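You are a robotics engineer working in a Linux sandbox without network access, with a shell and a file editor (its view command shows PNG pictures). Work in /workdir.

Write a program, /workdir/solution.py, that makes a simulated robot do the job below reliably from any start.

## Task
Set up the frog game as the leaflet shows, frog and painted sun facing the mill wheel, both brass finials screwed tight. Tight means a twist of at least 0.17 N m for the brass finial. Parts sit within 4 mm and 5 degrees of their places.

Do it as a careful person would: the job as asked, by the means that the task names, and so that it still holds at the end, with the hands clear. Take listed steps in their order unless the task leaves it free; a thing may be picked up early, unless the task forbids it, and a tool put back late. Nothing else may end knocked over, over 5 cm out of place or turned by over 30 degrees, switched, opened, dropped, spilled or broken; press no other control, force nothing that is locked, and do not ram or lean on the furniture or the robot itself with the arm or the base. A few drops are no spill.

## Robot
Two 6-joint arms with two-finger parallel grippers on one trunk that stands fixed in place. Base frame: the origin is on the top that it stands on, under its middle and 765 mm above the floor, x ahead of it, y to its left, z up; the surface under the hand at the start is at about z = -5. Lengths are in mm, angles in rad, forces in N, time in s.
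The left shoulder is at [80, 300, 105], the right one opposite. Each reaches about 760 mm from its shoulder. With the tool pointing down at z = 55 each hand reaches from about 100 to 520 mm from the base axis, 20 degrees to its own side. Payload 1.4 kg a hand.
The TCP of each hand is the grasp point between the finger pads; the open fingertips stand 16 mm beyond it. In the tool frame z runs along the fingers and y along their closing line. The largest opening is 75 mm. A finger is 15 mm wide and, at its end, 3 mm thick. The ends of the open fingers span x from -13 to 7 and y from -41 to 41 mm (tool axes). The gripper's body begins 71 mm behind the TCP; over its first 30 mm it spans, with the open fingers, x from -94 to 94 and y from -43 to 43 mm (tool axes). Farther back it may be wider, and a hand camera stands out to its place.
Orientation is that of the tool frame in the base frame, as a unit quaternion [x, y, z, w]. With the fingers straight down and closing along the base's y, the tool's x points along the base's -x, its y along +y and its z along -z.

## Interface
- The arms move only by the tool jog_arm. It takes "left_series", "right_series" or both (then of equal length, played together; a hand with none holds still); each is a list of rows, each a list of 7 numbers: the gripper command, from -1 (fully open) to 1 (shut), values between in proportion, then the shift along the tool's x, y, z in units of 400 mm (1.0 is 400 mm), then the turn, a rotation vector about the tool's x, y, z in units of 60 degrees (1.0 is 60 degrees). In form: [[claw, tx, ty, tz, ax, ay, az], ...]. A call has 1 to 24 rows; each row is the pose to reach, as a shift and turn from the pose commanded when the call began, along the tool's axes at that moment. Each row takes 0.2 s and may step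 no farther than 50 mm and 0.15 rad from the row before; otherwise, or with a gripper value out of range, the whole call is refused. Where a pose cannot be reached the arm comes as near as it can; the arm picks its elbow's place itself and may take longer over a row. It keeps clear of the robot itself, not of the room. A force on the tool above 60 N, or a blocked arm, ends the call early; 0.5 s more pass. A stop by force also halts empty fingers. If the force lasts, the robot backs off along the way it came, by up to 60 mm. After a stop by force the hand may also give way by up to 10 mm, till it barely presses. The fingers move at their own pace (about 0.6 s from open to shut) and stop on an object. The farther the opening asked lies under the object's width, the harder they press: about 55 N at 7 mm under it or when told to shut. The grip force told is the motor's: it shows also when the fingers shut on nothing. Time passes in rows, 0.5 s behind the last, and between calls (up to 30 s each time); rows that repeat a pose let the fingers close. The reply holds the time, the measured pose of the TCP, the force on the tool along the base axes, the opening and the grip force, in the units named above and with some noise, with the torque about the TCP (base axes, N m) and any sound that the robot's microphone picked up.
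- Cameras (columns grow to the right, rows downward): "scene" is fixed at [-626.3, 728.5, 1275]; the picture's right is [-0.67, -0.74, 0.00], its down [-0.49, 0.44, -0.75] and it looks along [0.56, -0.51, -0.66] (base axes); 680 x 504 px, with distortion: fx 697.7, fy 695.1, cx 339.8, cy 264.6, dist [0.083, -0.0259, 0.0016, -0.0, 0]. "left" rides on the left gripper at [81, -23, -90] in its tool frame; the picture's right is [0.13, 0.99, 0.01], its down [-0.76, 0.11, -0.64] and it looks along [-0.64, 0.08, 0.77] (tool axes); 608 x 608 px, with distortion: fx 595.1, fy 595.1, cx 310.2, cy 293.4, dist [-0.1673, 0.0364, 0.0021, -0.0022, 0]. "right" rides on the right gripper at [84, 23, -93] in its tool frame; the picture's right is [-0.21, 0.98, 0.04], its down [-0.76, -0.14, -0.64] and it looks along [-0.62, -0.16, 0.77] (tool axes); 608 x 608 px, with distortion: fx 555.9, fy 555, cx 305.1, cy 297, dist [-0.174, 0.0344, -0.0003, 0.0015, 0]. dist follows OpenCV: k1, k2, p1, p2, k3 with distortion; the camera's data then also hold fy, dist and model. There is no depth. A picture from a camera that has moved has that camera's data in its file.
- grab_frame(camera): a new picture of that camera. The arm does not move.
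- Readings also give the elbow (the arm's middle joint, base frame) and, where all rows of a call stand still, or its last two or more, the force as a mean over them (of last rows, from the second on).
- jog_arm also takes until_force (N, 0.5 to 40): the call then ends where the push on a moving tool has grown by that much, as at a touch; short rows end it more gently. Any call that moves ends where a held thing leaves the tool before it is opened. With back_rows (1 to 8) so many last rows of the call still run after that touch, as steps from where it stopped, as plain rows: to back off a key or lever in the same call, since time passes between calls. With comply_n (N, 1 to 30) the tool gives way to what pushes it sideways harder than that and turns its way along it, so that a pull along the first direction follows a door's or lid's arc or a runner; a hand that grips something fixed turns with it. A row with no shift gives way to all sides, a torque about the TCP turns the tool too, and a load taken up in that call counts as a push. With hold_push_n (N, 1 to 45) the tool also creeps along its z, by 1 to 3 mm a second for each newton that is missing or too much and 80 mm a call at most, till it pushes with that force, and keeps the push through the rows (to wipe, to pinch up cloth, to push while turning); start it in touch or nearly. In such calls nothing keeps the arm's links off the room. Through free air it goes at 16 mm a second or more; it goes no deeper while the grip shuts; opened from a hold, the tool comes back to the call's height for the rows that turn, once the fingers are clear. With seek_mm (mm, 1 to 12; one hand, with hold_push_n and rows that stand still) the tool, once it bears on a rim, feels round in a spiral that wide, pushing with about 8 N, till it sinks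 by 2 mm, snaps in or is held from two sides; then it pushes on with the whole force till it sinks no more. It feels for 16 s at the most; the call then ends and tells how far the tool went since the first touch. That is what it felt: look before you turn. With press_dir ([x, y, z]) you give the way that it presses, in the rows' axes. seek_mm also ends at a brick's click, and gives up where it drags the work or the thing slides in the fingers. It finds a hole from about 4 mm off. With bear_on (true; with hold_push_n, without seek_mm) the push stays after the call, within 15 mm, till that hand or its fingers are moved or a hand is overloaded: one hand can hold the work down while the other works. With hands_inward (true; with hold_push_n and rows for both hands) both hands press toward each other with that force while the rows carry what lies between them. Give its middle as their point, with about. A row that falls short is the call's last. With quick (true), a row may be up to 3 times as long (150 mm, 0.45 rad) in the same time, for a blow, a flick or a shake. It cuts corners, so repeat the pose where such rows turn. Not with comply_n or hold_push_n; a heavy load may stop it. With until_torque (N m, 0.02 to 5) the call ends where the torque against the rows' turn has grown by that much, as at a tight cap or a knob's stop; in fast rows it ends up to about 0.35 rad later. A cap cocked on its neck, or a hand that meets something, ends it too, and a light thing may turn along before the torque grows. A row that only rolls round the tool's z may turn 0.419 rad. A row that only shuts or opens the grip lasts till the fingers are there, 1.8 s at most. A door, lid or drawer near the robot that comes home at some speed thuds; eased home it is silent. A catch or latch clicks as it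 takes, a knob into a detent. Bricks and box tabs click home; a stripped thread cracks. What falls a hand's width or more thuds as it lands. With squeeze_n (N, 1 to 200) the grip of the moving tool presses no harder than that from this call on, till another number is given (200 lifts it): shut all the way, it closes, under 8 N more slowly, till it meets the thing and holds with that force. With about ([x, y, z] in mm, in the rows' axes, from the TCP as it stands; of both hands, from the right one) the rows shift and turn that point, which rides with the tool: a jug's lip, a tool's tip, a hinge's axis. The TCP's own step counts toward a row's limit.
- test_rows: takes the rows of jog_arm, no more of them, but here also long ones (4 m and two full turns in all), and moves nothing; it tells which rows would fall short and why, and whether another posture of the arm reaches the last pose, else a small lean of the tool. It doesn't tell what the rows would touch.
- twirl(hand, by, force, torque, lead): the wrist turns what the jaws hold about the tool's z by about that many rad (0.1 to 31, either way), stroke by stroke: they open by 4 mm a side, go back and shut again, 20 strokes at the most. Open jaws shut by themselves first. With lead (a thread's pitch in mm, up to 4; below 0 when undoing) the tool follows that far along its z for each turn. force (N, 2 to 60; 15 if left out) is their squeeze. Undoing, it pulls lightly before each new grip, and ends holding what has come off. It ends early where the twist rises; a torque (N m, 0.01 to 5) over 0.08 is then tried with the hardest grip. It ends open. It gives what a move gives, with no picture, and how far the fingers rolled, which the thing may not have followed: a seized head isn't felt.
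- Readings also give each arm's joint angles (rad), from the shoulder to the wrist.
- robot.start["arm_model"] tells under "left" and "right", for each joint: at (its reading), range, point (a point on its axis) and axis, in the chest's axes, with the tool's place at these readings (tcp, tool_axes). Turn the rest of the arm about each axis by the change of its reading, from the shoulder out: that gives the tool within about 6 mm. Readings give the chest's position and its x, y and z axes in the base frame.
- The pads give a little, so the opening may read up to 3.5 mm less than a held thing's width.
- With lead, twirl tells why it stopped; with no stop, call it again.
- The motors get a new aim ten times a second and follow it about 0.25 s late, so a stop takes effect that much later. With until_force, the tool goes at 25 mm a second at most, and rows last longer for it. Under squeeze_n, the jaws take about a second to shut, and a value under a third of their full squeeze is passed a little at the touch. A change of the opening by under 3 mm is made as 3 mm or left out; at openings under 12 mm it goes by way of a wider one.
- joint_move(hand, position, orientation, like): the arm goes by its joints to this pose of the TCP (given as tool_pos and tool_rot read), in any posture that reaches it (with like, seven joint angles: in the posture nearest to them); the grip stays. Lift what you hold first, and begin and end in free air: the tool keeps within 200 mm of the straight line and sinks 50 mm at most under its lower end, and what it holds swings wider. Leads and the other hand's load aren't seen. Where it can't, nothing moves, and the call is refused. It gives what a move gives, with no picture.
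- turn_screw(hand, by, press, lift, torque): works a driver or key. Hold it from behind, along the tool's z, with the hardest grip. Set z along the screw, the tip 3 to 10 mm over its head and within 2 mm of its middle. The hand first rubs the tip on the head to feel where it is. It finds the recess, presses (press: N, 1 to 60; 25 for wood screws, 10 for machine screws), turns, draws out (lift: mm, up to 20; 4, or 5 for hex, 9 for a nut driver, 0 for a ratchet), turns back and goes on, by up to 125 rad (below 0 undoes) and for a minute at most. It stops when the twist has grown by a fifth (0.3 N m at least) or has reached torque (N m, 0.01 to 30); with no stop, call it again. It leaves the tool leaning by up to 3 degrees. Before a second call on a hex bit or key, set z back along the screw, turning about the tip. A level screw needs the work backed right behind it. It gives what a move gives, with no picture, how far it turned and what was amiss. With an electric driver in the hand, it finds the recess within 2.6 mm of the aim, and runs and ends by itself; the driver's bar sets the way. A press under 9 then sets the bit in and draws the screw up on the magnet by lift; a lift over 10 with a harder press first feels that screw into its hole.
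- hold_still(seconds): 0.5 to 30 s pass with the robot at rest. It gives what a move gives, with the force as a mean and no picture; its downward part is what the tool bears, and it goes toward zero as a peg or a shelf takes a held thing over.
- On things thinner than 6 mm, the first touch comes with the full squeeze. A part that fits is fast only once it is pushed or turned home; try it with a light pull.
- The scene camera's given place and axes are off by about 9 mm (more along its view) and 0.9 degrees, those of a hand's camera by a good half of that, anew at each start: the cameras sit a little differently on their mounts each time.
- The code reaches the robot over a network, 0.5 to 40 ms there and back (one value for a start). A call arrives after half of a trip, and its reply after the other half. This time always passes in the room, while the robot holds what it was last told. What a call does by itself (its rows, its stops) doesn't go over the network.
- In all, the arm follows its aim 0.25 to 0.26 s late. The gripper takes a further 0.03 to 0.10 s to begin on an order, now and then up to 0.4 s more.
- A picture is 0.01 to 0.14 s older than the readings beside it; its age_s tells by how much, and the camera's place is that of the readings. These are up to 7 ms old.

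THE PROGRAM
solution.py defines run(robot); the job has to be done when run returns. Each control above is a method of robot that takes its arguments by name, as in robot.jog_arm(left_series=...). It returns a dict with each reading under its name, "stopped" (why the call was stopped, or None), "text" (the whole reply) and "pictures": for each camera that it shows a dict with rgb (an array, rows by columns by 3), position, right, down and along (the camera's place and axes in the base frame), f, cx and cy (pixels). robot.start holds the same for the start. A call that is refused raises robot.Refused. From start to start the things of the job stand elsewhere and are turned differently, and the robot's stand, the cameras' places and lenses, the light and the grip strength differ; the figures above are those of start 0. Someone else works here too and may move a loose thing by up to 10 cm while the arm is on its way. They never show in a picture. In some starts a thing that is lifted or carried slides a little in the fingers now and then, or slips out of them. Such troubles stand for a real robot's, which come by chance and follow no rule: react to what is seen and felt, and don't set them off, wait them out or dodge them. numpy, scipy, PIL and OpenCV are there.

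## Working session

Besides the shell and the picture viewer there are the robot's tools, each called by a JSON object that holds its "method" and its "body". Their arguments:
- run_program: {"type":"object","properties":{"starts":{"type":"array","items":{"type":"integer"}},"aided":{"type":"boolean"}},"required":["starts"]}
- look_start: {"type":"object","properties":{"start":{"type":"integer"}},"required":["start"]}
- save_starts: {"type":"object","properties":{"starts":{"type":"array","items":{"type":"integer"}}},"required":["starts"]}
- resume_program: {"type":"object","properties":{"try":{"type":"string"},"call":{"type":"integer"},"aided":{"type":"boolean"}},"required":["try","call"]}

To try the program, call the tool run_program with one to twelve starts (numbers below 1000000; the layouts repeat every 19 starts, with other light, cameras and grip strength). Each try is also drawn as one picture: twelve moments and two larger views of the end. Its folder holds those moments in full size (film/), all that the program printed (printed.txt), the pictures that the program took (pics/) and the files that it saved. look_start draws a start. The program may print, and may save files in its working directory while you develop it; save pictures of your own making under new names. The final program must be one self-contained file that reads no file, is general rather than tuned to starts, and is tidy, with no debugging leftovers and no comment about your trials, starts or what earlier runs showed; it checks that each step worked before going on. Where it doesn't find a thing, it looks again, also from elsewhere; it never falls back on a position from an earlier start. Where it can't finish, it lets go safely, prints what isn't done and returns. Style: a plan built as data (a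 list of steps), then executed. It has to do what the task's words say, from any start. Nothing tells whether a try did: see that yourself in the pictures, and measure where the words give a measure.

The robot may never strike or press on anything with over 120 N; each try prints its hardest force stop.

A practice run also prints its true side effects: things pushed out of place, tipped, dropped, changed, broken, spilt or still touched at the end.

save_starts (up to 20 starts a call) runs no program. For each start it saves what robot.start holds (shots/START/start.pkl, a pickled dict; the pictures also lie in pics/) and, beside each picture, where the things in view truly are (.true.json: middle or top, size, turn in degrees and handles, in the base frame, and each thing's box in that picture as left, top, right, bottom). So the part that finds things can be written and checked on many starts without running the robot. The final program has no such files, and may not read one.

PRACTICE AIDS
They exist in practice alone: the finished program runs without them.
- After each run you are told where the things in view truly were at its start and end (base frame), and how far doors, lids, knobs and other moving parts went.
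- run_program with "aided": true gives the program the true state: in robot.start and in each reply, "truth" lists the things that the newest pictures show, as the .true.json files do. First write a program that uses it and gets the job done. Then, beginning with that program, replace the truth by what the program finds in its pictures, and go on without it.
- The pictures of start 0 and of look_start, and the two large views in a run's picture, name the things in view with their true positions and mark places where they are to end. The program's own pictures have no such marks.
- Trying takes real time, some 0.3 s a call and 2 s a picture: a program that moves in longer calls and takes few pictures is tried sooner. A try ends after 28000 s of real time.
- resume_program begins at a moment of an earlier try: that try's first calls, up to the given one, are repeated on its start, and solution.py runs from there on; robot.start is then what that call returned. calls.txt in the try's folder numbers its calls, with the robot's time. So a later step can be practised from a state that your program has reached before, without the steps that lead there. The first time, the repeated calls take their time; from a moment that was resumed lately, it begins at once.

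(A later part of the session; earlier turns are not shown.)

```bash
cd /workdir && cat src/g_scout.py
```

```text
# ---------------------------------------------------------------- moving and looking

STAND_BY = {"left": shift(150, 470, 260) @ tool_rot(1.1, 0.7), "right": shift(200, -290, 260) @ tool_rot(0.1, 0.7)}


class Scout:
    """Moves the arms about the room, and finds out with their cameras where things are."""

    def __init__(self, robot):
        self.robot = robot
        self.right, self.left = self.arms = Arm(robot, "right"), Arm(robot, "left")
        self.room = Room(self.arms)
        self.cabinet = None

    # ------------------------------------------------------------ moving

    def travel(self, arm, joints):
        """Takes an arm to a row of joints.  Where it is stopped, it goes back and tries another way."""
        arm.droop, dead_ends = np.zeros(6), []
        for margin in (18.0, 7.0, 12.0, 5.0):
            path = self.room.route(arm, joints, margin, dead_ends)
            if path is not None:
                arm.follow(path, 30.0 if arm.load else 45.0, 3)
                if not arm.cut_short:
                    return
                dead_ends.append(arm.joints)
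                way = np.vstack([np.linspace(a, b, 30) for a, b in zip(path, path[1:])])
                way = way[effort(way, arm.joints).argmin()::-1]
                trace('DEAD END', arm.name, arm.joints, joints)
                arm.follow(way[np.maximum.accumulate(effort(way, way[0])) < 0.5], 30.0)
        raise Trouble(f"the {arm.name} arm finds no way")

    def travel_to(self, arm, tool):
        joints, room = arm.solve(tool)
        if room < -0.01:
            raise Trouble(f"a place is out of the {arm.name} arm's reach")
        self.travel(arm, joints)

    def visit(self, arm, options, costs):
        """Goes to the cheapest of several rows of joints that the arm finds a way to."""
        for k in np.argsort(costs)[:6]:
            try:
                self.travel(arm, options[k])
                return k
            except Trouble:
                continue
        raise Trouble(f"the {arm.name} arm finds no place to look from")

    def stand_by(self, arm):
        if gap(arm.tool, STAND_BY[arm.name])[0] > 20:
            self.travel_to(arm, STAND_BY[arm.name])

    def draw_in(self, arm):
        """Brings the hand in toward its own shoulder, level, since something may hang over it; then raises it."""
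        out = (arm.tool[:3, 3] - arm.base) * [1, 1, 0]
        arm.glide([shift(190 * unit(out) - out + 8 * Z) @ arm.tool], 25.0)
        self.stand_by(arm)

    # ------------------------------------------------------------ pictures

    def picture(self, arm):
        view = arm.picture()
        view.screens += [(solid, other.tool, 3.0) for other in self.arms if other is not arm
                         for solid in (gripper_solid(round(other.width)), other.camera_solid)]
        keep_view(view)
        return view

    def look(self, arm, point, distance, before=(), skip=(), steep=0.5):
        """Takes a picture of a point, from a side unlike those of the views `before`."""
        options, costs = [], []
        for farther, flatter, cost in ((1, 1, 0), (1.35, 1, 0.4), (1.8, 1, 1), (0.75, 1, 2), (1, 0.6, 2.5)):
            joints, sides, hidden = self.room.vantages(arm, point, distance * farther, skip, steep * flatter)
            cost += 0.3 * effort(joints, arm.joints) + 5 * hidden + 3 * stretch(joints)
            for view in before:
                cost += 3 * np.exp(-(np.linalg.norm(sides - unit(view.pose[:3, 3] - point), axis=1) / 0.7) ** 2)
            options.append(joints)
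            costs.append(cost)
        self.visit(arm, np.vstack(options), np.concatenate(costs))
        return self.picture(arm)

    def survey(self, spots, distance, times=3.0):
        """Takes pictures till each of the spots has shown from several sides."""
        arm, room = self.right, self.room
        spots = room.random.permutation(spots) + 15 * Z
        arm.grip(OPEN_WIDTH)
        options = np.array([q for spot in spots[:45] for q in room.vantages(arm, spot, distance, steep=0.6)[0][::3]])
        if not len(options):
            return []
        eyes, lens = arm.forward(options) @ arm.mount, self.picture(arm)
        sides = eyes[:, None, :3, 3] - spots
        uv = lens.pixels(-sides @ eyes[:, :3, :3])
        shown = lens.inside(uv, 40) & (sample(lens.open_map(), uv) > 0.95)
        shown &= (np.linalg.norm(sides, axis=2) < 1.4 * distance) & (unit(sides)[..., 2] > 0.5)
        sides, fresh, wanted, views = unit(sides), np.ones(shown.shape), np.full(len(spots), times), []
        while len(views) < 20:
            gains = (shown * fresh) @ wanted.clip(0) ** 1.5
            if gains.max() < min(8, len(spots) / 40):
                break
            k = self.visit(arm, options, 0.12 * effort(options, arm.joints) - np.log(gains + 1e-3))
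            views.append(self.picture(arm))
            wanted -= shown[k] * fresh[k]
            fresh = np.where(shown[k], np.minimum(fresh, np.linalg.norm(sides - sides[k], axis=2) / 0.5), fresh)
        trace('survey', len(views), len(options), np.histogram(wanted, [-99, 0.5, 1.5, 2.5, 4])[0])
        return views

    # ------------------------------------------------------------ the cabinet

    def register(self, view, rough=False):
        """Finds the cabinet in a view.  Gives whether it was found."""
        cabinet, eye = self.cabinet.pose, view.pose[:3, 3]
        seen = inv(view.pose) @ cabinet

        def bare(placed):
            points = apply(placed, CABINET_EDGES[0])
            shown = unit(eye - points)[:, 2] > 0.13
            things = [(t.kind.solid, t.pose if t.seat is None else placed @ t.seat, 0) for t in self.room.things[1:]]
            for solid, pose, _ in view.screens + things:
                shown[shown] = ~solid.hides(apply(inv(pose), points[shown]), apply(inv(pose), eye), 1.5)
            return shown

        if rough:
            fits = [fit_cabinet(view, s, (10, 6, 4, 3, 2, 2), (30.0, 0.1), bare(view.pose @ s))
                    for s in guess_cabinet(view, seen) + [seen]]
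        else:
            edges, ticks = bare(cabinet), range(-14, 15, 7)
            fits = [fit_cabinet(view, seen, reaches, (2.5, 0.5 * DEG), edges) for reaches in ((14, 9, 5, 3, 2, 2), (5, 3, 2))]
            _, agree, shown = max(fits, key=lambda f: f[1])
            if agree < 0.8 * shown:
                wider = [fit_cabinet(view, shift(off) @ seen, (10, 6, 4, 3, 2, 2), (8.0, 0.6 * DEG), edges)
                         for off in block(ticks, ticks, [0])]
                fits += [fit for fit in wider if fit[1] > 1.2 * agree]
        seen, agree, shown = max(fits, key=lambda f: f[1])
        trace('    register', view.arm.name, rough, int(agree), shown, (inv(cabinet) @ view.pose @ seen)[:3, 3])
        if agree > (120 if rough else 50) and agree > (0.35 if rough else 0.5) * shown:
            view.on_cabinet = inv(seen)
        return view.on_cabinet is not None

    def find_cabinet(self):
        """Looks over the table, first where the scene camera shows green, till the cabinet's top shows."""
        arm, level = self.right, CABINET_HEIGHT - 5
        hint = green_patch(View(self.robot.start["pictures"]["scene"]), level)
        ahead = [np.array([arm.base[0] + 360, arm.base[1] + aside, level]) for aside in (0, 150, -150, 300)]
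        views = []
        for point in ahead if hint is None else [hint, hint] + ahead:
            views.append(self.look(arm, point, min(380, np.linalg.norm((point - arm.base)[:2])), views[-1:]))
            middle = green_patch(views[-1], level)
            self.cabinet = Thing(KINDS["cabinet"], shift(point if middle is None else middle))
            if self.register(views[-1], rough=True):
                seen = views[-1].pose @ inv(views[-1].on_cabinet)
                self.cabinet.pose = shift(*seen[:2, 3], level) @ turn(Z, heading(seen))
                self.room.things = [self.cabinet]
                return views[-1]
        raise Trouble("the cabinet is not to be seen")

    def views_of_cabinet(self, arm, count):
        """Pictures of the cabinet from postures as unlike each other as can be."""
        middle, views = self.cabinet.pose[:3, 3], []
        options = np.vstack([self.room.vantages(arm, middle + [dx, dy, 0], far, [self.cabinet], 0.42)[0]
                             for dx, dy, far in ((0, 0, 230), (-30, 0, 330), (0, 40 * arm.side, 420))])
        for _ in range(count):
            apart = cdist(options, [v.joints for v in views]).min(1) if views else 0
            self.visit(arm, options, 0.35 * effort(options, arm.joints) + 2 * stretch(options) - apart)
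            views.append(self.picture(arm))
            self.register(views[-1], rough=True)
        sight_fingers(arm, views)
        self.stand_by(arm)
        return views

    def calibrate(self):
        """Finds the cabinet, and learns the arms' errors from many views of it."""
        room = self.room
        for arm in self.arms:
            self.draw_in(arm)
        for _ in range(3):
            room.keep_out(np.eye(4), UNSEEN_TABLE)
            views = [self.find_cabinet()]
            room.keep_out(shift(self.cabinet.pose[:3, 3]), UNSEEN_ROUND_CABINET)
            views += self.views_of_cabinet(self.left, 9) + self.views_of_cabinet(self.right, 14)
            calibrate(self.arms, views, self.cabinet)
            views = [view for view in views if self.register(view, rough=True)]
            misses = calibrate(self.arms, views, self.cabinet)
            room.table = self.cabinet.pose[2, 3] - CABINET_HEIGHT
            trace('calibrated', len(views), np.median(misses), misses.max())
            if max(misses[0], misses[-1], 2 * np.median(misses)) < 3 and len(views) > 14:
                return
        raise Trouble("the views of the cabinet don't agree")

    def watch(self, arm, point, distance, before=(), steep=0.3):
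        """Sets a hand to look at a point in the cabinet's frame, such that the cabinet is found in its view."""
        tried = list(before)
        for farther in (1, 1, 1.3, 1.5):
            view = self.look(arm, apply(self.cabinet.pose, point), distance * farther, tried, [self.cabinet], steep)
            if self.register(view) or self.register(view, rough=True):
                return view
            tried.append(view)
            point = 0.6 * point
        raise Trouble("the cabinet is not to be seen")

    def move_cabinet(self, views, least):
        """Takes the cabinet, with all that is fitted to it, to where the views show it, if that is `least` mm away in all."""
        seen, was = [view.pose @ inv(view.on_cabinet) for view in views], self.cabinet.pose
        doubts = least + 25 * stretch(np.array([view.joints for view in views]))
        trace('  cabinet', *[gap(pose, was) for pose in seen], doubts)
        if any(np.hypot(*np.multiply(gap(pose, was), (1, 150))) < doubt for pose, doubt in zip(seen, doubts)):
            return False
        mean = np.average(seen, 0, doubts ** -2)
        self.cabinet.pose = shift(*mean[:2, 3], was[2, 3]) @ turn(Z, heading(mean))
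        trace('CABINET', gap(self.cabinet.pose, was))
        for thing in self.room.things:
            if thing.seat is not None:
                thing.pose = self.cabinet.pose @ thing.seat
        return True

    def follow_cabinet(self):
        self.stand_by(self.left)
        self.move_cabinet([self.watch(self.right, -30 * X, 330, steep=0.7)], 2.5)

    def anchor(self, view, mark=None):
        """Places a view's camera by the cabinet, or else by a thing on it.  Gives whether either showed."""
        if view.on_cabinet is not None or self.register(view):
            moved = self.cabinet.pose @ view.on_cabinet @ inv(view.pose)
        elif mark:
            fit = fit_solid([view], mark.kind.solid, mark.pose, lying_doubt(mark.kind, mark.pose, 2.5, 0.2),
                            self.room.screens(mark.middle, [mark]), (16, 11, 7, 4, 3, 2, 2), 0.05)
            trace('    mark', view.arm.name, fit.score, fit.shown, fit.pose[:3, 3] - mark.pose[:3, 3])
            if fit.weight < 0.45:
                return False
            moved = mark.pose @ inv(fit.pose)
        else:
            return False
        view.pose = moved @ view.pose
        view.screens[0] = (view.screens[0][0], moved @ view.screens[0][1], 1.0)
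        return True

    # ------------------------------------------------------------ the parts

    def take_stock(self):
        """Finds the things on the table, looking again if one is missing."""
        room, views = self.room, []
        for distance in (380, 330):
            views += self.survey(room.spots(), distance, 2.0)
            if Finder(room, views).find_fixtures():
                break
        unseen = [box for box, name in zip(UNSEEN_ROUND_CABINET[1:], ("rack", "leaflet")) if not room.of(name)]
        room.keep_out(self.cabinet.pose, UNSEEN_ROUND_CABINET[:1] + unseen)
        spots = room.spots(*[arg for board in room.of("board") for arg in (board.middle, 310)])
        for distance, least in ((310, 0.56), (260, 0.5)):
            views += self.survey(spots, distance)
            if Finder(room, views).find_parts(spots, least):
                break
        room.keep_out(self.cabinet.pose, BEHIND_CABINET + unseen)

    def seek(self, name, near):
        """Looks for a part in ever wider circles round a point."""
        self.stand_by(self.left)
        views = []
        for radius, distance, least in ((150, 280, 0.55), (330, 320, 0.52), (np.inf, 300, 0.46)):
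            spots = self.room.spots(near, radius)
            views += self.survey(spots, distance)
            thing = views and Finder(self.room, views).find_part(name, spots, least)
            if thing:
                self.room.haunts = []
                return thing
        raise Trouble(f"a {name} is not to be found")

    def examine(self, thing):
        """Finds a part's exact pose in close views from several sides."""
        kind, views, on_cabinet = thing.kind, [], self.room.level(thing.middle) > self.room.table + 30
        self.stand_by(self.left)
        if on_cabinet:
            place = inv(self.cabinet.pose) @ thing.pose
            self.follow_cabinet()
            thing.pose = self.cabinet.pose @ place
        for _ in range(3):
            views.append(self.look(self.right, thing.middle, 150 + 1.2 * kind.solid.radius, views, [thing]))
            self.right.set_width(OPEN_WIDTH)
        wobbles = [0.2 if on_cabinet and self.anchor(view) else 0.7 for view in views]
        screens, doubt = self.room.screens(thing.middle, [thing]), lying_doubt(kind, thing.pose, 3, 4)
        poses = [about(thing.middle, turn(Z, k * 4 / kind.solid.radius)) @ thing.pose for k in range(-2, 3)]
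        fits = [find_solid(views, kind.solid, poses, 8, doubt, screens, wobbles),
                fit_solid(views, kind.solid, thing.pose, doubt, screens, (12, 8, 5, 3, 2, 2), wobbles)]
        fit = judged(max(fits, key=lambda f: f.weight), kind, views, screens)
        trace(' examine', kind.name, fit.weight, fit.shown, gap(fit.pose, thing.pose), np.abs(fit.slips).max())
        keep_fit(views, kind.name, fit)
        if fit.weight < 0.4 + kind.solid.radius / 900:
            raise Lost(thing, "is not where it was")
        thing.pose = fit.pose
```

```bash
cd /workdir && cat src/f_find.py src/c_parts.py
```

```text
# ---------------------------------------------------------------- finding things

BEARERS = ("cabinet", "board", "rack")
PARTS = {"panel": 1, "fence": 2, "post": 2, "wheel": 1, "frog": 1, "bridge": 2, "finial": 2, "fork": 2}
BEHIND_BOARD = block(range(160, 261, 20), range(-250, -149, 20), [0])


def spread(mm, degrees):
    return np.diag(np.r_[np.broadcast_to(mm, 3), np.broadcast_to(degrees, 3) * DEG])


def spread_about(axes, doubt):
    """A doubt that holds along and about `axes`, which is a pose in the thing's own frame."""
    rot = axes[:3, :3]
    return np.block([[rot, np.cross(axes[:3, 3], rot.T).T], [np.zeros((3, 3)), rot]]) @ doubt


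def lying_doubt(kind, pose, mm, degrees):
    """A doubt along the room's axes, about the middle of a thing."""
    return spread_about(inv(pose) @ shift(apply(pose, kind.solid.middle)), spread(mm, degrees))


def ways_to_lie(kind, yaws=None):
    """Poses on the ground at the origin, turned in steps that move the outline by a few mm."""
    poses = []
    for rest in kind.rests:
        reach = np.linalg.norm(apply(rest, kind.solid.corners)[:, :2], axis=1).max()
        alike = sum((rest @ twin @ inv(rest))[2, 2] > 0.999 for twin in kind.twins)
        low, high = yaws or (0, 2 * np.pi / alike)
        poses += [turn(Z, yaw) @ rest for yaw in np.linspace(low, high, int((high - low) * reach / 8) + 2)[:-1]]
    return np.array(poses)


def overlap(one, other):
    """How deep two things would lie in each other."""
    return -min(b.kind.solid.distance(apply(inv(b.pose) @ a.pose, a.kind.core)).min()
                for a, b in ((one, other), (other, one)))


def likeness(colours, kind):
    """1 for colours that are those of a kind, down to 0 for those far from it."""
    red, green, blue = np.moveaxis(colours + 0.01, -1, 0)
    return np.clip(2 - np.hypot(green / red - kind.tint[0], blue / red - kind.tint[1]) / kind.tint[2], 0, 1)


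def colours_at(views, points, screens):
    """The colours of the points, wherever they show."""
    colours = [np.zeros((0, 3))]
    for view in views:
        uv = view.project(points)
        shown = view.inside(uv)
        for solid, pose, _ in [*screens, *view.screens]:
            shown &= ~solid.hides(apply(inv(pose), points), apply(inv(pose), view.pose[:3, 3]), 1.5)
        colours.append(sample(view.image, uv)[shown])
    return np.vstack(colours)


def judged(fit, kind, views, screens):
    """A fit with its score marked down where the outline leaves a doubt and the colour is not that of the kind."""
    if fit.weight < 0.72:
        colours = colours_at(views, apply(fit.pose, kind.core), screens)
        fit.score *= 0.5 + 0.5 * likeness(np.median(colours, 0), kind) if len(colours) else 0.5
    return fit


def sun_side(views, pose, screens):
    """Above 0 if the sun is painted on the +y face of a panel at this pose, below 0 if on the other."""
    votes = 0
    for view in views:
        side = unit(apply(inv(pose), view.pose[:3, 3]) - SUN)[1]
        disc = SUN + block(range(-16, 17, 4), [3 * np.sign(side)], range(-12, 21, 4))
        colours = colours_at([view], apply(pose, disc), screens)
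        votes += side * np.where(colours[:, 2] < 0.3 * colours[:, 0], 1, -1).sum()
    return votes


class Finder:
    """Finds things by their outlines in a set of views."""

    SCALE = 3

    def __init__(self, room, views):
        self.room, self.views = room, views
        self.clear = [view.open_map()[::self.SCALE, ::self.SCALE].copy() for view in views]
        self.unknown = [clear.copy() for clear in self.clear]
        self.maps = [view.edge_maps(self.SCALE, view.open_map()) for view in views]
        for thing in room.things:
            self.strike_out(thing)

    def strike_out(self, thing):
        """Takes the edges that a known thing accounts for out of the maps."""
        solid = thing.kind.solid
        for view, maps, unknown in zip(self.views, self.maps, self.unknown):
            _, uv, normal, _ = shown_edges(view, solid, thing.pose, ())
            u, v = np.rint(uv.T / self.SCALE + MAP_BORDER).astype(int)
            for slant, down, right in itertools.product((-1, 0, 1), range(-2, 3), range(-2, 3)):
                cells = (slants(normal) + slant) % SLANTS, v + down, u + right
                maps[cells] = maps[cells].clip(None, 0)
            if len(uv) and thing.kind.name not in BEARERS:
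                unknown *= view.open_map([(solid, thing.pose, 0.0)])[::self.SCALE, ::self.SCALE]
                maps[:] = maps * np.pad(unknown, MAP_BORDER)

    def shares(self, spots, radius):
        """For each view and spot, how well the ground round the spot shows."""
        around = radius * 0.5 * block((-1, 0, 1), (-1, 0, 1), (0,)) + 15 * Z
        return np.array([sample(clear, view.project(spots[:, None] + around) / self.SCALE, cv2.BORDER_CONSTANT).mean(1)
                         * self.room.bare(view.pose[:3, 3], spots + 25 * Z)
                         * np.minimum(1, (300 + 2 * radius) / np.linalg.norm(view.pose[:3, 3] - spots, axis=1))
                         for view, clear in zip(self.views, self.clear)])

    def tinted(self, kind):
        """For each view, a map of what is not yet known and has the colour of a kind."""
        return [cv2.GaussianBlur(likeness(view.image[::self.SCALE, ::self.SCALE], kind) ** 3 * unknown, (0, 0), 2)
                for view, unknown in zip(self.views, self.unknown)]

    def busy(self, kind, spots):
        """The spots, first those where most views show edges in a kind's colour that nothing accounts for."""
        shares, inner = self.shares(spots, 30.0), slice(MAP_BORDER, -MAP_BORDER)
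        edges = [sample(cv2.GaussianBlur(maps[:, inner, inner].max(0).clip(0) * (tinted + 0.03), (0, 0), 8),
                        view.project(spots[None] + 15 * Z) / self.SCALE)[0]
                 for view, maps, tinted in zip(self.views, self.maps, self.tinted(kind))]
        return spots[np.argsort(-(shares * np.sqrt(edges)).sum(0) / (shares.sum(0) + 0.7))]

    def search(self, kind, spots, size, poses):
        """The ten likeliest of the poses, each tried all over tiles of some size round the spots."""
        ticks, tinted, found = np.arange(-size / 2, size / 2, 2.5), self.tinted(kind), []
        core = kind.core[::len(kind.core) // 5 + 1] @ np.swapaxes(poses[:, :3, :3], 1, 2) + poses[:, None, :3, 3]
        tiles = []
        for places in spots[:, None] + block(ticks, ticks, (0,)):
            if kind.name in PARTS:
                places[:, 2] = self.room.level(places)
            high = places[:, 2] > self.room.table + 30
            tiles += [tile for tile in (places[high], places[~high]) if len(tile)]
        middles = np.array([tile.mean(0) for tile in tiles])
        for tile, middle, share in zip(tiles, middles, self.shares(middles, kind.solid.radius).T):
            best, total = [k for k in np.argsort(-share)[:5] if share[k] > 0.2], np.zeros((len(poses), len(tile)))
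            for k in best:
                view = self.views[k]
                uv = view.project(middle + core)[:, :, None] + (view.project(tile) - view.project(middle))
                total += sweep(view, self.maps[k], self.SCALE, kind.solid, shift(middle) @ poses, tile - middle)
                total += 0.2 * kind.small * sample(tinted[k], uv / self.SCALE).mean(1)
            found += [(total[k].max() / (len(best) + 1), shift(tile[total[k].argmax()]) @ poses[k])
                      for k in np.argsort(-total.max(1))[:3] if len(best) > 1]
        chosen = []
        for _, pose in sorted(found, key=lambda f: -f[0]):
            if len(chosen) < 10 and not any(far < 10 and angle < 0.3 for far, angle in (gap(pose, p) for p in chosen)):
                chosen.append(pose)
        return chosen

    def refine(self, kind, pose, mm, degrees):
        middle = apply(pose, kind.solid.middle)
        share = self.shares(middle[None] - 15 * Z, kind.solid.radius)[:, 0]
        views = [self.views[k] for k in np.argsort(-share)[:7] if share[k] > 0.15]
        screens = self.room.screens(middle)
        fit = fit_solid(views, kind.solid, pose, lying_doubt(kind, pose, mm, degrees), screens, (12, 8, 5, 3, 2, 2), 0.9)
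        return judged(fit, kind, views, screens)

    def adopt(self, name, fits, least):
        """Adds the best of the fits that lies in no known thing to the room.  Gives the new thing, or None."""
        for fit in sorted(fits, key=lambda f: -f.weight):
            thing = Thing(KINDS[name], fit.pose)
            others = [t for t in self.room.things if t.kind.name not in BEARERS]
            if fit.weight > least and all(overlap(thing, other) < 2 for other in others):
                trace('found', name, fit.weight, thing.middle)
                if name == "panel" and sun_side(self.views, thing.pose, self.room.screens(thing.middle)) < 0:
                    thing.pose = thing.pose @ turn(Z, np.pi)
                self.room.things.append(thing)
                self.strike_out(thing)
                return thing
        return None

    def find_part(self, name, spots, least):
        kind = KINDS[name]
        spots, haunts = self.busy(kind, spots)[:160], [t.pose for t in self.room.haunts if t.kind is kind]
        for first in range(0, len(spots), 40):
            poses = self.search(kind, spots[first:first + 40], TILE, ways_to_lie(kind))
            thing = self.adopt(name, [self.refine(kind, pose, 3, 6) for pose in poses + haunts], least)
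            if thing:
                return thing
        return None

    def find_fixture(self, kind, spots):
        """Finds a thing that stands on the table, about in line with the cabinet."""
        room = self.room
        ahead = heading(room.of("cabinet")[0].pose)
        spots = np.c_[spots[:, :2], np.full(len(spots), room.table)]
        poses = self.search(kind, spots, TILE / 2, ways_to_lie(kind, (ahead - 0.45, ahead + 0.45)))
        return self.adopt(kind.name, [self.refine(kind, pose, (6, 6, 1.5), (0.2, 0.3, 2)) for pose in poses], 0.45)

    def find_at(self, name, pose):
        """Finds a part that stands at about this pose."""
        kind, middle = KINDS[name], apply(pose, KINDS[name].solid.middle)
        views = [self.views[k] for k in np.argsort(-self.shares(middle[None] - 15 * Z, 60.0)[:, 0])[:6]]
        poses = [pose @ about(kind.solid.middle, turn(Z, yaw * DEG)) for yaw in range(-6, 7, 3)]
        doubt = lying_doubt(kind, pose, 3, 2)
        return self.adopt(name, [find_solid(views, kind.solid, poses, 14, doubt, self.room.screens(middle), 0.9)], 0.4)

    def find_rack(self):
        """Finds the rack with the posts, the fences and the panel in it."""
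        rack = self.find_fixture(LADEN_RACK, self.open_ground())
        for name, place in RACK_PLACES if rack else ():
            self.find_at(name, rack.pose @ place)

    def open_ground(self):
        """The spots where a board would lie clear of the known ones."""
        spots = self.room.spots(step=TILE / 2)
        for thing in self.room.things:
            if thing.kind.name in BEARERS:
                spots = spots[(np.abs(apply(inv(thing.pose), spots)[:, :2]) > thing.kind.bounds[0, 1, :2] + [130, 95]).any(1)]
        return spots

    def find_fixtures(self):
        """Finds the big things that are not yet known.  Gives whether none is missing."""
        room = self.room
        if not room.of("board"):
            self.find_fixture(KINDS["board"], self.open_ground())
        if not room.of("rack"):
            self.find_rack()
        if not room.of("leaflet"):
            self.find_fixture(KINDS["leaflet"], apply(room.of("cabinet")[0].pose, BEHIND_BOARD))
        return all(room.of(name) for name in ("board", "rack", "leaflet"))

    def find_parts(self, spots, least):
        """Finds the parts that are not yet known.  Gives whether none is missing."""
        for name, count in PARTS.items():
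            while len(self.room.of(name)) < count and self.find_part(name, spots, least):
                pass
        return all(len(self.room.of(name)) == count for name, count in PARTS.items())


# ---------------------------------------------------------------- the gripper

OPEN_WIDTH = 75.0
PAD = 8.0
FINGER = np.array([(14.5, 4, -5, 0, 2.1), (2, 6.6, -15.8, 0, 5), (-13, 6.3, -29.7, 0.8, 7.8),
                   (-71, 7, -82, 4.2, 32)])


@functools.cache
def gripper_solid(width):
    levels = [block((front, rear), (width / 2 + inner, width / 2 + outer), (z,))
              for z, front, rear, inner, outer in FINGER]
    fingers = [piece for pair in zip(levels, levels[1:]) for piece in mirrored(np.vstack(pair), Y)]
    return Solid(fingers + [block((-94, 7), (-68, 68), (-100, -68))], 4)


@functools.cache
def gripper_balls(width):
    """Balls (x, y, z, radius) that fill the gripper."""
    balls = []
    for z in (14, 9, 4, -2, -10, -20, -32, -46, -62):
        front, rear, inner, outer = (np.interp(-z, -FINGER[:, 0], FINGER[:, k]) for k in range(1, 5))
        r = max((outer - inner) / 2, 1.5)
        for x in np.linspace(front - r, rear + r, int((front - rear) / max(2.4 * r, 6)) + 1):
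            balls += [(x, side * (width / 2 + inner + r), z, r) for side in (-1, 1)]
    balls += [(-88, side * (width / 2 + 16), -62, 13) for side in (-1, 1)]
    balls += [(x, y, -86, 18) for x in (-76, -44, -11) for y in (-50, -17, 17, 50)]
    return np.array(balls + [(-44, 0, z, 33) for z in (-115, -145, -170)])


# ---------------------------------------------------------------- the parts

FROM_ASIDE = [side * tilt for side in (-1, 1) for tilt in range(50, 151, 20)]


def pinches(points, axis, width, ahead, tilts, cost=0.0):
    """Grips (tool pose, width, cost) that close along `axis` with the pads at the points.

    The tool points along `ahead`, tilted about the axis.
    """
    grips = []
    for point, tilt, side in itertools.product(points, tilts, (-1, 1)):
        z = apply(turn(axis, tilt * DEG), ahead)
        rot = np.c_[np.cross(side * axis, z), side * axis, z]
        grips.append((frame(rot, point - PAD * z), width, cost + abs(tilt) / 90))
    return grips


def end_to_end(low, high):
    """Grips by both ends, for a part that lies where there is no room beside it."""
    return [(spin @ tool, width, cost) for spin in turns(Z, 24)
            for tool, width, cost in pinches([(-2, 0, (low + high) / 2)], Z, high - low, X, [0], 1.5)]


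def turns(axis, count):
    return [turn(axis, 2 * np.pi * k / count) for k in range(count)]


class Kind:
    """A kind of part, in a frame in which it stands upright on its seat at z = 0.

    `groups` are lists of convex pieces, and each group gets one box for keeping clear of it.
    `twins` are the turns that leave it alike, `downs` the ways in which it may lie, `leans` those in
    which it may lean on something, and `depth` is how far it goes into its seat.  `tint` gives
    its green and blue as shares of its red, and how far they may be off.
    """

    def __init__(self, name, groups, grips=(), twins=(np.eye(4),), downs=(-Z,), depth=0.0, step=2.0, leans=(),
                 tint=(1, 1, 9)):
        self.name, self.twins, self.depth, self.tint = name, twins, depth, tint
        self.stable, self.rise = len(downs), min(depth, 28) + 10
        self.solid = Solid([piece for group in groups for piece in group], step)
        self.small = self.solid.radius < 80
        self.bounds = np.array([(np.vstack(g).min(0), np.vstack(g).max(0)) for g in groups])
        hull = ConvexHull(self.solid.corners)
        self.rests = []
        for down in [hull.equations[(hull.equations[:, :3] @ down).argmax(), :3] for down in downs] + list(leans):
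            level = frame(Rotation.align_vectors([-Z], [down])[0].as_matrix())
            self.rests.append(shift(*-apply(level, self.solid.middle)[:2], (self.solid.corners @ unit(down)).max()) @ level)
        self.core = np.vstack([(piece + piece.mean(0)) / 2 for piece in self.solid.pieces])
        grips = [g for g in grips if self.admits(g[0], g[1] + 6)]
        self.grips, self.widths, self.costs = (np.array([g[k] for g in grips]) for k in range(3))
        spots = self.solid.points[np.unique((self.solid.points // (3 * step)), axis=0, return_index=True)[1]]
        self.balls = np.c_[spots, np.zeros(len(spots))]

    def admits(self, tool, width):
        """Whether the gripper, this far open, can come to a pose along its fingers."""
        balls = gripper_balls(width)
        centres = apply(tool, balls[:, :3] - block([0], [0], (0, 8, 18, 30))[:, None])
        near = np.linalg.norm(centres - self.solid.middle, axis=2) < self.solid.radius + balls[:, 3]
        return (self.solid.distance(centres[near]) > balls[near.nonzero()[1], 3] - 0.5).all()


def frog_kind():
    body = [egg((2.8, 0, 22.3), (24.2, 16.9, 13.9), 0.44), *mirrored(egg((12, 15.7, 13.6), (15.1, 6.7, 12), -0.1), Y),
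            *mirrored(egg((-18.9, 14.7, 11.5), (7, 6.3, 2.7)), Y)]
    head = [egg((-12.8, 0, 41.4), (17.5, 16.2, 5.9), 0.59), egg((-16.5, 0, 27), (17, 16.2, 3.5), -0.1),
            *mirrored(egg((-8.8, 9, 47.2), (4.1,) * 3), Y)]
    tilts, steep = range(-60, 61, 10), [*range(-160, -60, 10), *range(70, 161, 10)]
    grips = (pinches([(x, 0, z) for x in (-4, 2) for z in (7, 10)], Y, 44, -Z, tilts) + pinches([5 * Z], Y, 44, -Z, steep)
             + pinches([(-14, 0, 5)], Y, 44, X, range(-30, 31, 5), 1.0)
             + pinches([7 * Z, 10 * Z], X, 55, -Z, tilts, 0.6) + pinches([5 * Z], X, 55, -Z, steep, 0.6))
    return Kind("frog", [[tiers((27.6, 22.6, 0), (27.6, 22.6, 8.9))], body, head,
                         [tiers((11.7, 7.7, 0), (11.7, 7.7, -12), (10.2, 6.2, -14))]], grips,
                downs=[-Z, *mirrored(unit(0.7 * X - Z), X), *mirrored(unit(0.8 * Y - Z), Y),
                       *mirrored(unit(Y + 0.2 * Z), Y), *mirrored(unit(0.54 * Y + 0.23 * Z - X), Y), unit(X + 1.1 * Z), -X],
                depth=14, tint=(0.69, 0.2, 0.16))


def fork_kind():
    prong = slab([(2.7, 23), (8, 23), (8, 36), (4.9, 36), (2.7, 31.7)], -5.8, 5.8)
    grips = end_to_end(-14, 36)
    for axis, width in ((Y, 12), (X, 16)):
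        shallow = [z * Z + off * np.cross(axis, Z) for z in (5, 16, 27) for off in (-2, 2)]
        grips += (pinches([14 * Z, 20 * Z], axis, width, -Z, range(-70, 71, 10))
                  + pinches(shallow, axis, width, -Z, FROM_ASIDE, 0.6))
    return Kind("fork", [[tiers((8, 5.8, 0), (8, 5.8, 23)), *mirrored(prong, X)],
                         [tiers((4.8, 3.8, 0), (4.8, 3.8, -12), (3.8, 2.8, -14))]], grips,
                turns(Z, 2), [-Z, unit(X - 0.05 * Z), unit(Y - 0.05 * Z)], 14, 1.5,
                [side + up * Z for side in (X, Y) for up in (-3, -0.4, 0.3)], (0.6, 0.1, 0.17))


def wheel_kind():
    discs = [apply(turn(X, np.pi / 2), d) for d in mirrored(lathe((16, 16), (16, 18)), Z)]
    axle = apply(turn(X, np.pi / 2), lathe((1.9, -35), (1.9, 35), sides=8))
    grips = (pinches([(0, 0, -4)], X, 31, -Z, range(-40, 41, 10))
             + pinches([(0, 0, 12)], Y, 36, -Z, [0], 1.0))
    grips = [(spin @ tool, width, cost) for spin in turns(Y, 18) for tool, width, cost in grips]
    return Kind("wheel", [discs + [apply(turn(X, np.pi / 2), lathe((14.5, -16), (14.5, 16)))], [axle]], grips,
                turns(Y, 18), depth=13, leans=[0.2 * Y - Z], tint=(0.34, 0.22, 0.18))


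def bridge_kind():
    ring = [[(r * np.cos(a), 8 + r * np.sin(a)) for r in (20.2, 29)] for a in np.linspace(0, np.pi, 13)]
    arch = [slab(a + b, -7.9, 7.9) for a, b in zip(ring, ring[1:])]
    legs = mirrored(block((20.2, 29), (-7.9, 7.9), (0, 8)), X)
    pins = mirrored(lathe((2.9, 0), (2.9, -9.7), (1.7, -12), sides=10) + 24 * X, X)
    tilts = range(-130, 131, 10)
    grips = (pinches([(0, 0, 31)], Y, 16, -Z, range(-60, 61, 10))
             + pinches([(0, y, z) for y in (-2, 0, 2) for z in (7, 10)], X, 58, -Z, tilts, 0.2))
    for a in np.arange(15, 166, 25) * DEG:
        out = np.array([np.cos(a), 0, np.sin(a)])
        for side in (-1, 1):
            grips += pinches([8 * Z + 24.5 * out - 1.5 * side * Y], out, 11, side * Y, range(-40, 41, 10), 0.8)
    return Kind("bridge", [arch[:3] + legs[:1], arch[3:9], arch[9:] + legs[1:], pins[:1], pins[1:]], grips,
                turns(Z, 2), [Y], 12, leans=[-Z, Y - 0.45 * Z, Y + 0.3 * Z, *mirrored(Y + 0.3 * X, X)],
                tint=(0.86, 0.75, 0.33))


POST_HEIGHT, STUD = 100.0, 9.0


def post_kind():
    pillar = np.vstack([block((3.3, 13), (3.3, 13), (0, POST_HEIGHT - 4)), block((4.8, 11.7), (4.8, 11.7), (POST_HEIGHT,))])
    body = [tiers((7.1, 7.1, 0), (7.1, 7.1, POST_HEIGHT)), *[apply(t, pillar) for t in turns(Z, 4)]]
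    grips = [(t @ tool, width, cost) for t in turns(Z, 2)[:1] + turns(Z, 4)[1:2]
             for tool, width, cost in pinches([(0, 0, z) for z in (72, 84)], Y, 26, -Z, range(-70, 71, 10))
             + pinches([(0, 0, z) for z in (15, 50, 85)], Y, 26, -Z, FROM_ASIDE, 1.5)]
    return Kind("post", [body, [lathe((2.8, POST_HEIGHT), (2.8, POST_HEIGHT + STUD), sides=10)],
                         [tiers((7.7, 7.7, 0), (7.7, 7.7, -25), (6, 6, -28))]], grips, turns(Z, 4), [-Z, Y], 28, 4,
                tint=(0.64, 0.32, 0.2))


SUN, PANEL_GRIP = 66.0 * Z, 112.0


def panel_kind():
    a = np.linspace(0, np.pi, 17)
    arch = slab(np.c_[90 * np.cos(a), 95 + 30 * np.sin(a)], -3, 3)
    return Kind("panel", [[block((-117.3, 117.3), (-3, 3), (0, 95))], [arch]],
                pinches([PANEL_GRIP * Z], Y, 6, -Z, range(-60, 61, 5)), depth=POST_HEIGHT, step=6)


def fence_kind():
    outline = [(-29.6, 0), (132.3, 0), (132.3, 95), (105.3, 95), (-29.6, 39.5)]
    points = [(x, 0, 39.5 + 0.411 * (x + 29.6) - 15) for x in (35, 50, 65, 80, 95)]
    return Kind("fence", [[slab(outline, -3, 3)], [tiers((15.3, 3, 0), (15.3, 3, -9.5), (13.8, 1.8, -12))]],
                [g for p in points for g in pinches([p], Y, 6, -Z, range(-70, 71, 10), abs(p[0] - 62) / 60)],
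                depth=POST_HEIGHT, step=5)


def finial_kind():
    knob = lathe((12.4, 14), (12.4, 26.5), (10.8, 29.2), (6.2, 31.2), (0.5, 32))
    grips = [(t @ tool, width, cost) for t in turns(Z, 36)[:18]
             for tool, width, cost in pinches([(0, 0, 21)], Y, 25, -Z, [-46, -43, 43, 46, *range(-130, 131, 10)])]
    return Kind("finial", [[lathe((15, 0), (15, 3)), lathe((7.5, 3), (7.5, 14), sides=16), knob]], grips + end_to_end(0, 32),
                turns(Z, 36), [-Z, unit(X + 0.1 * Z)], STUD, leans=[0.35 * X - Z], tint=(0.7, 0.18, 0.17))


def board_kind(name, holders):
    """A board with holders (x, y, half length, half width, height) on it."""
    return Kind(name, [[block((-165, 165), (-125, 125), (-8, 0))]]
                + [[block((x - a, x + a), (y - b, y + b), (0, h))] for x, y, a, b, h in holders], step=4)


def leaflet_kind():
    kind = Kind("leaflet", [[block((0, 3), (-210, 210), (0, 300))]], step=12)
    kind.rests = [shift(-73, 0, 1) @ turn(Y, 29 * DEG)]
    return kind


KINDS = {kind.name: kind for kind in (
    frog_kind(), fork_kind(), wheel_kind(), bridge_kind(), post_kind(), panel_kind(), fence_kind(), finial_kind(),
    Kind("cabinet", [[tiers((*CABINET_HALF, -CABINET_HEIGHT), (*CABINET_HALF, 0))]], step=10), leaflet_kind(),
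    board_kind("board", [(-100, 60, 26, 22, 15.5), (-110, -60, 11, 32, 13.5), (-40, -60, 11, 32, 13.5),
                         (10, 90, 12, 12, 15.5), (10, 30, 12, 12, 15.5), (50, -33, 12, 4, 24.5), (50, -87, 12, 4, 24.5)]),
    board_kind("rack", [(-70, -90, 18, 18, 30), (70, -90, 18, 18, 30)]))}
FORK_HOLDERS = np.array([(10, 90, 15.5), (10, 30, 15.5)])
RACK_PLACES = [("post", shift(-70, -90, 30)), ("post", shift(70, -90, 30)), ("fence", shift(-51.5, -30, 15)),
               ("fence", shift(-51.5, 30, 15)), ("panel", shift(0, 90, 7))]
LADEN_RACK = Kind("rack", [KINDS["rack"].solid.pieces] + [[apply(place, piece) for piece in KINDS[name].solid.pieces]
                                                          for name, place in RACK_PLACES], step=8)
```

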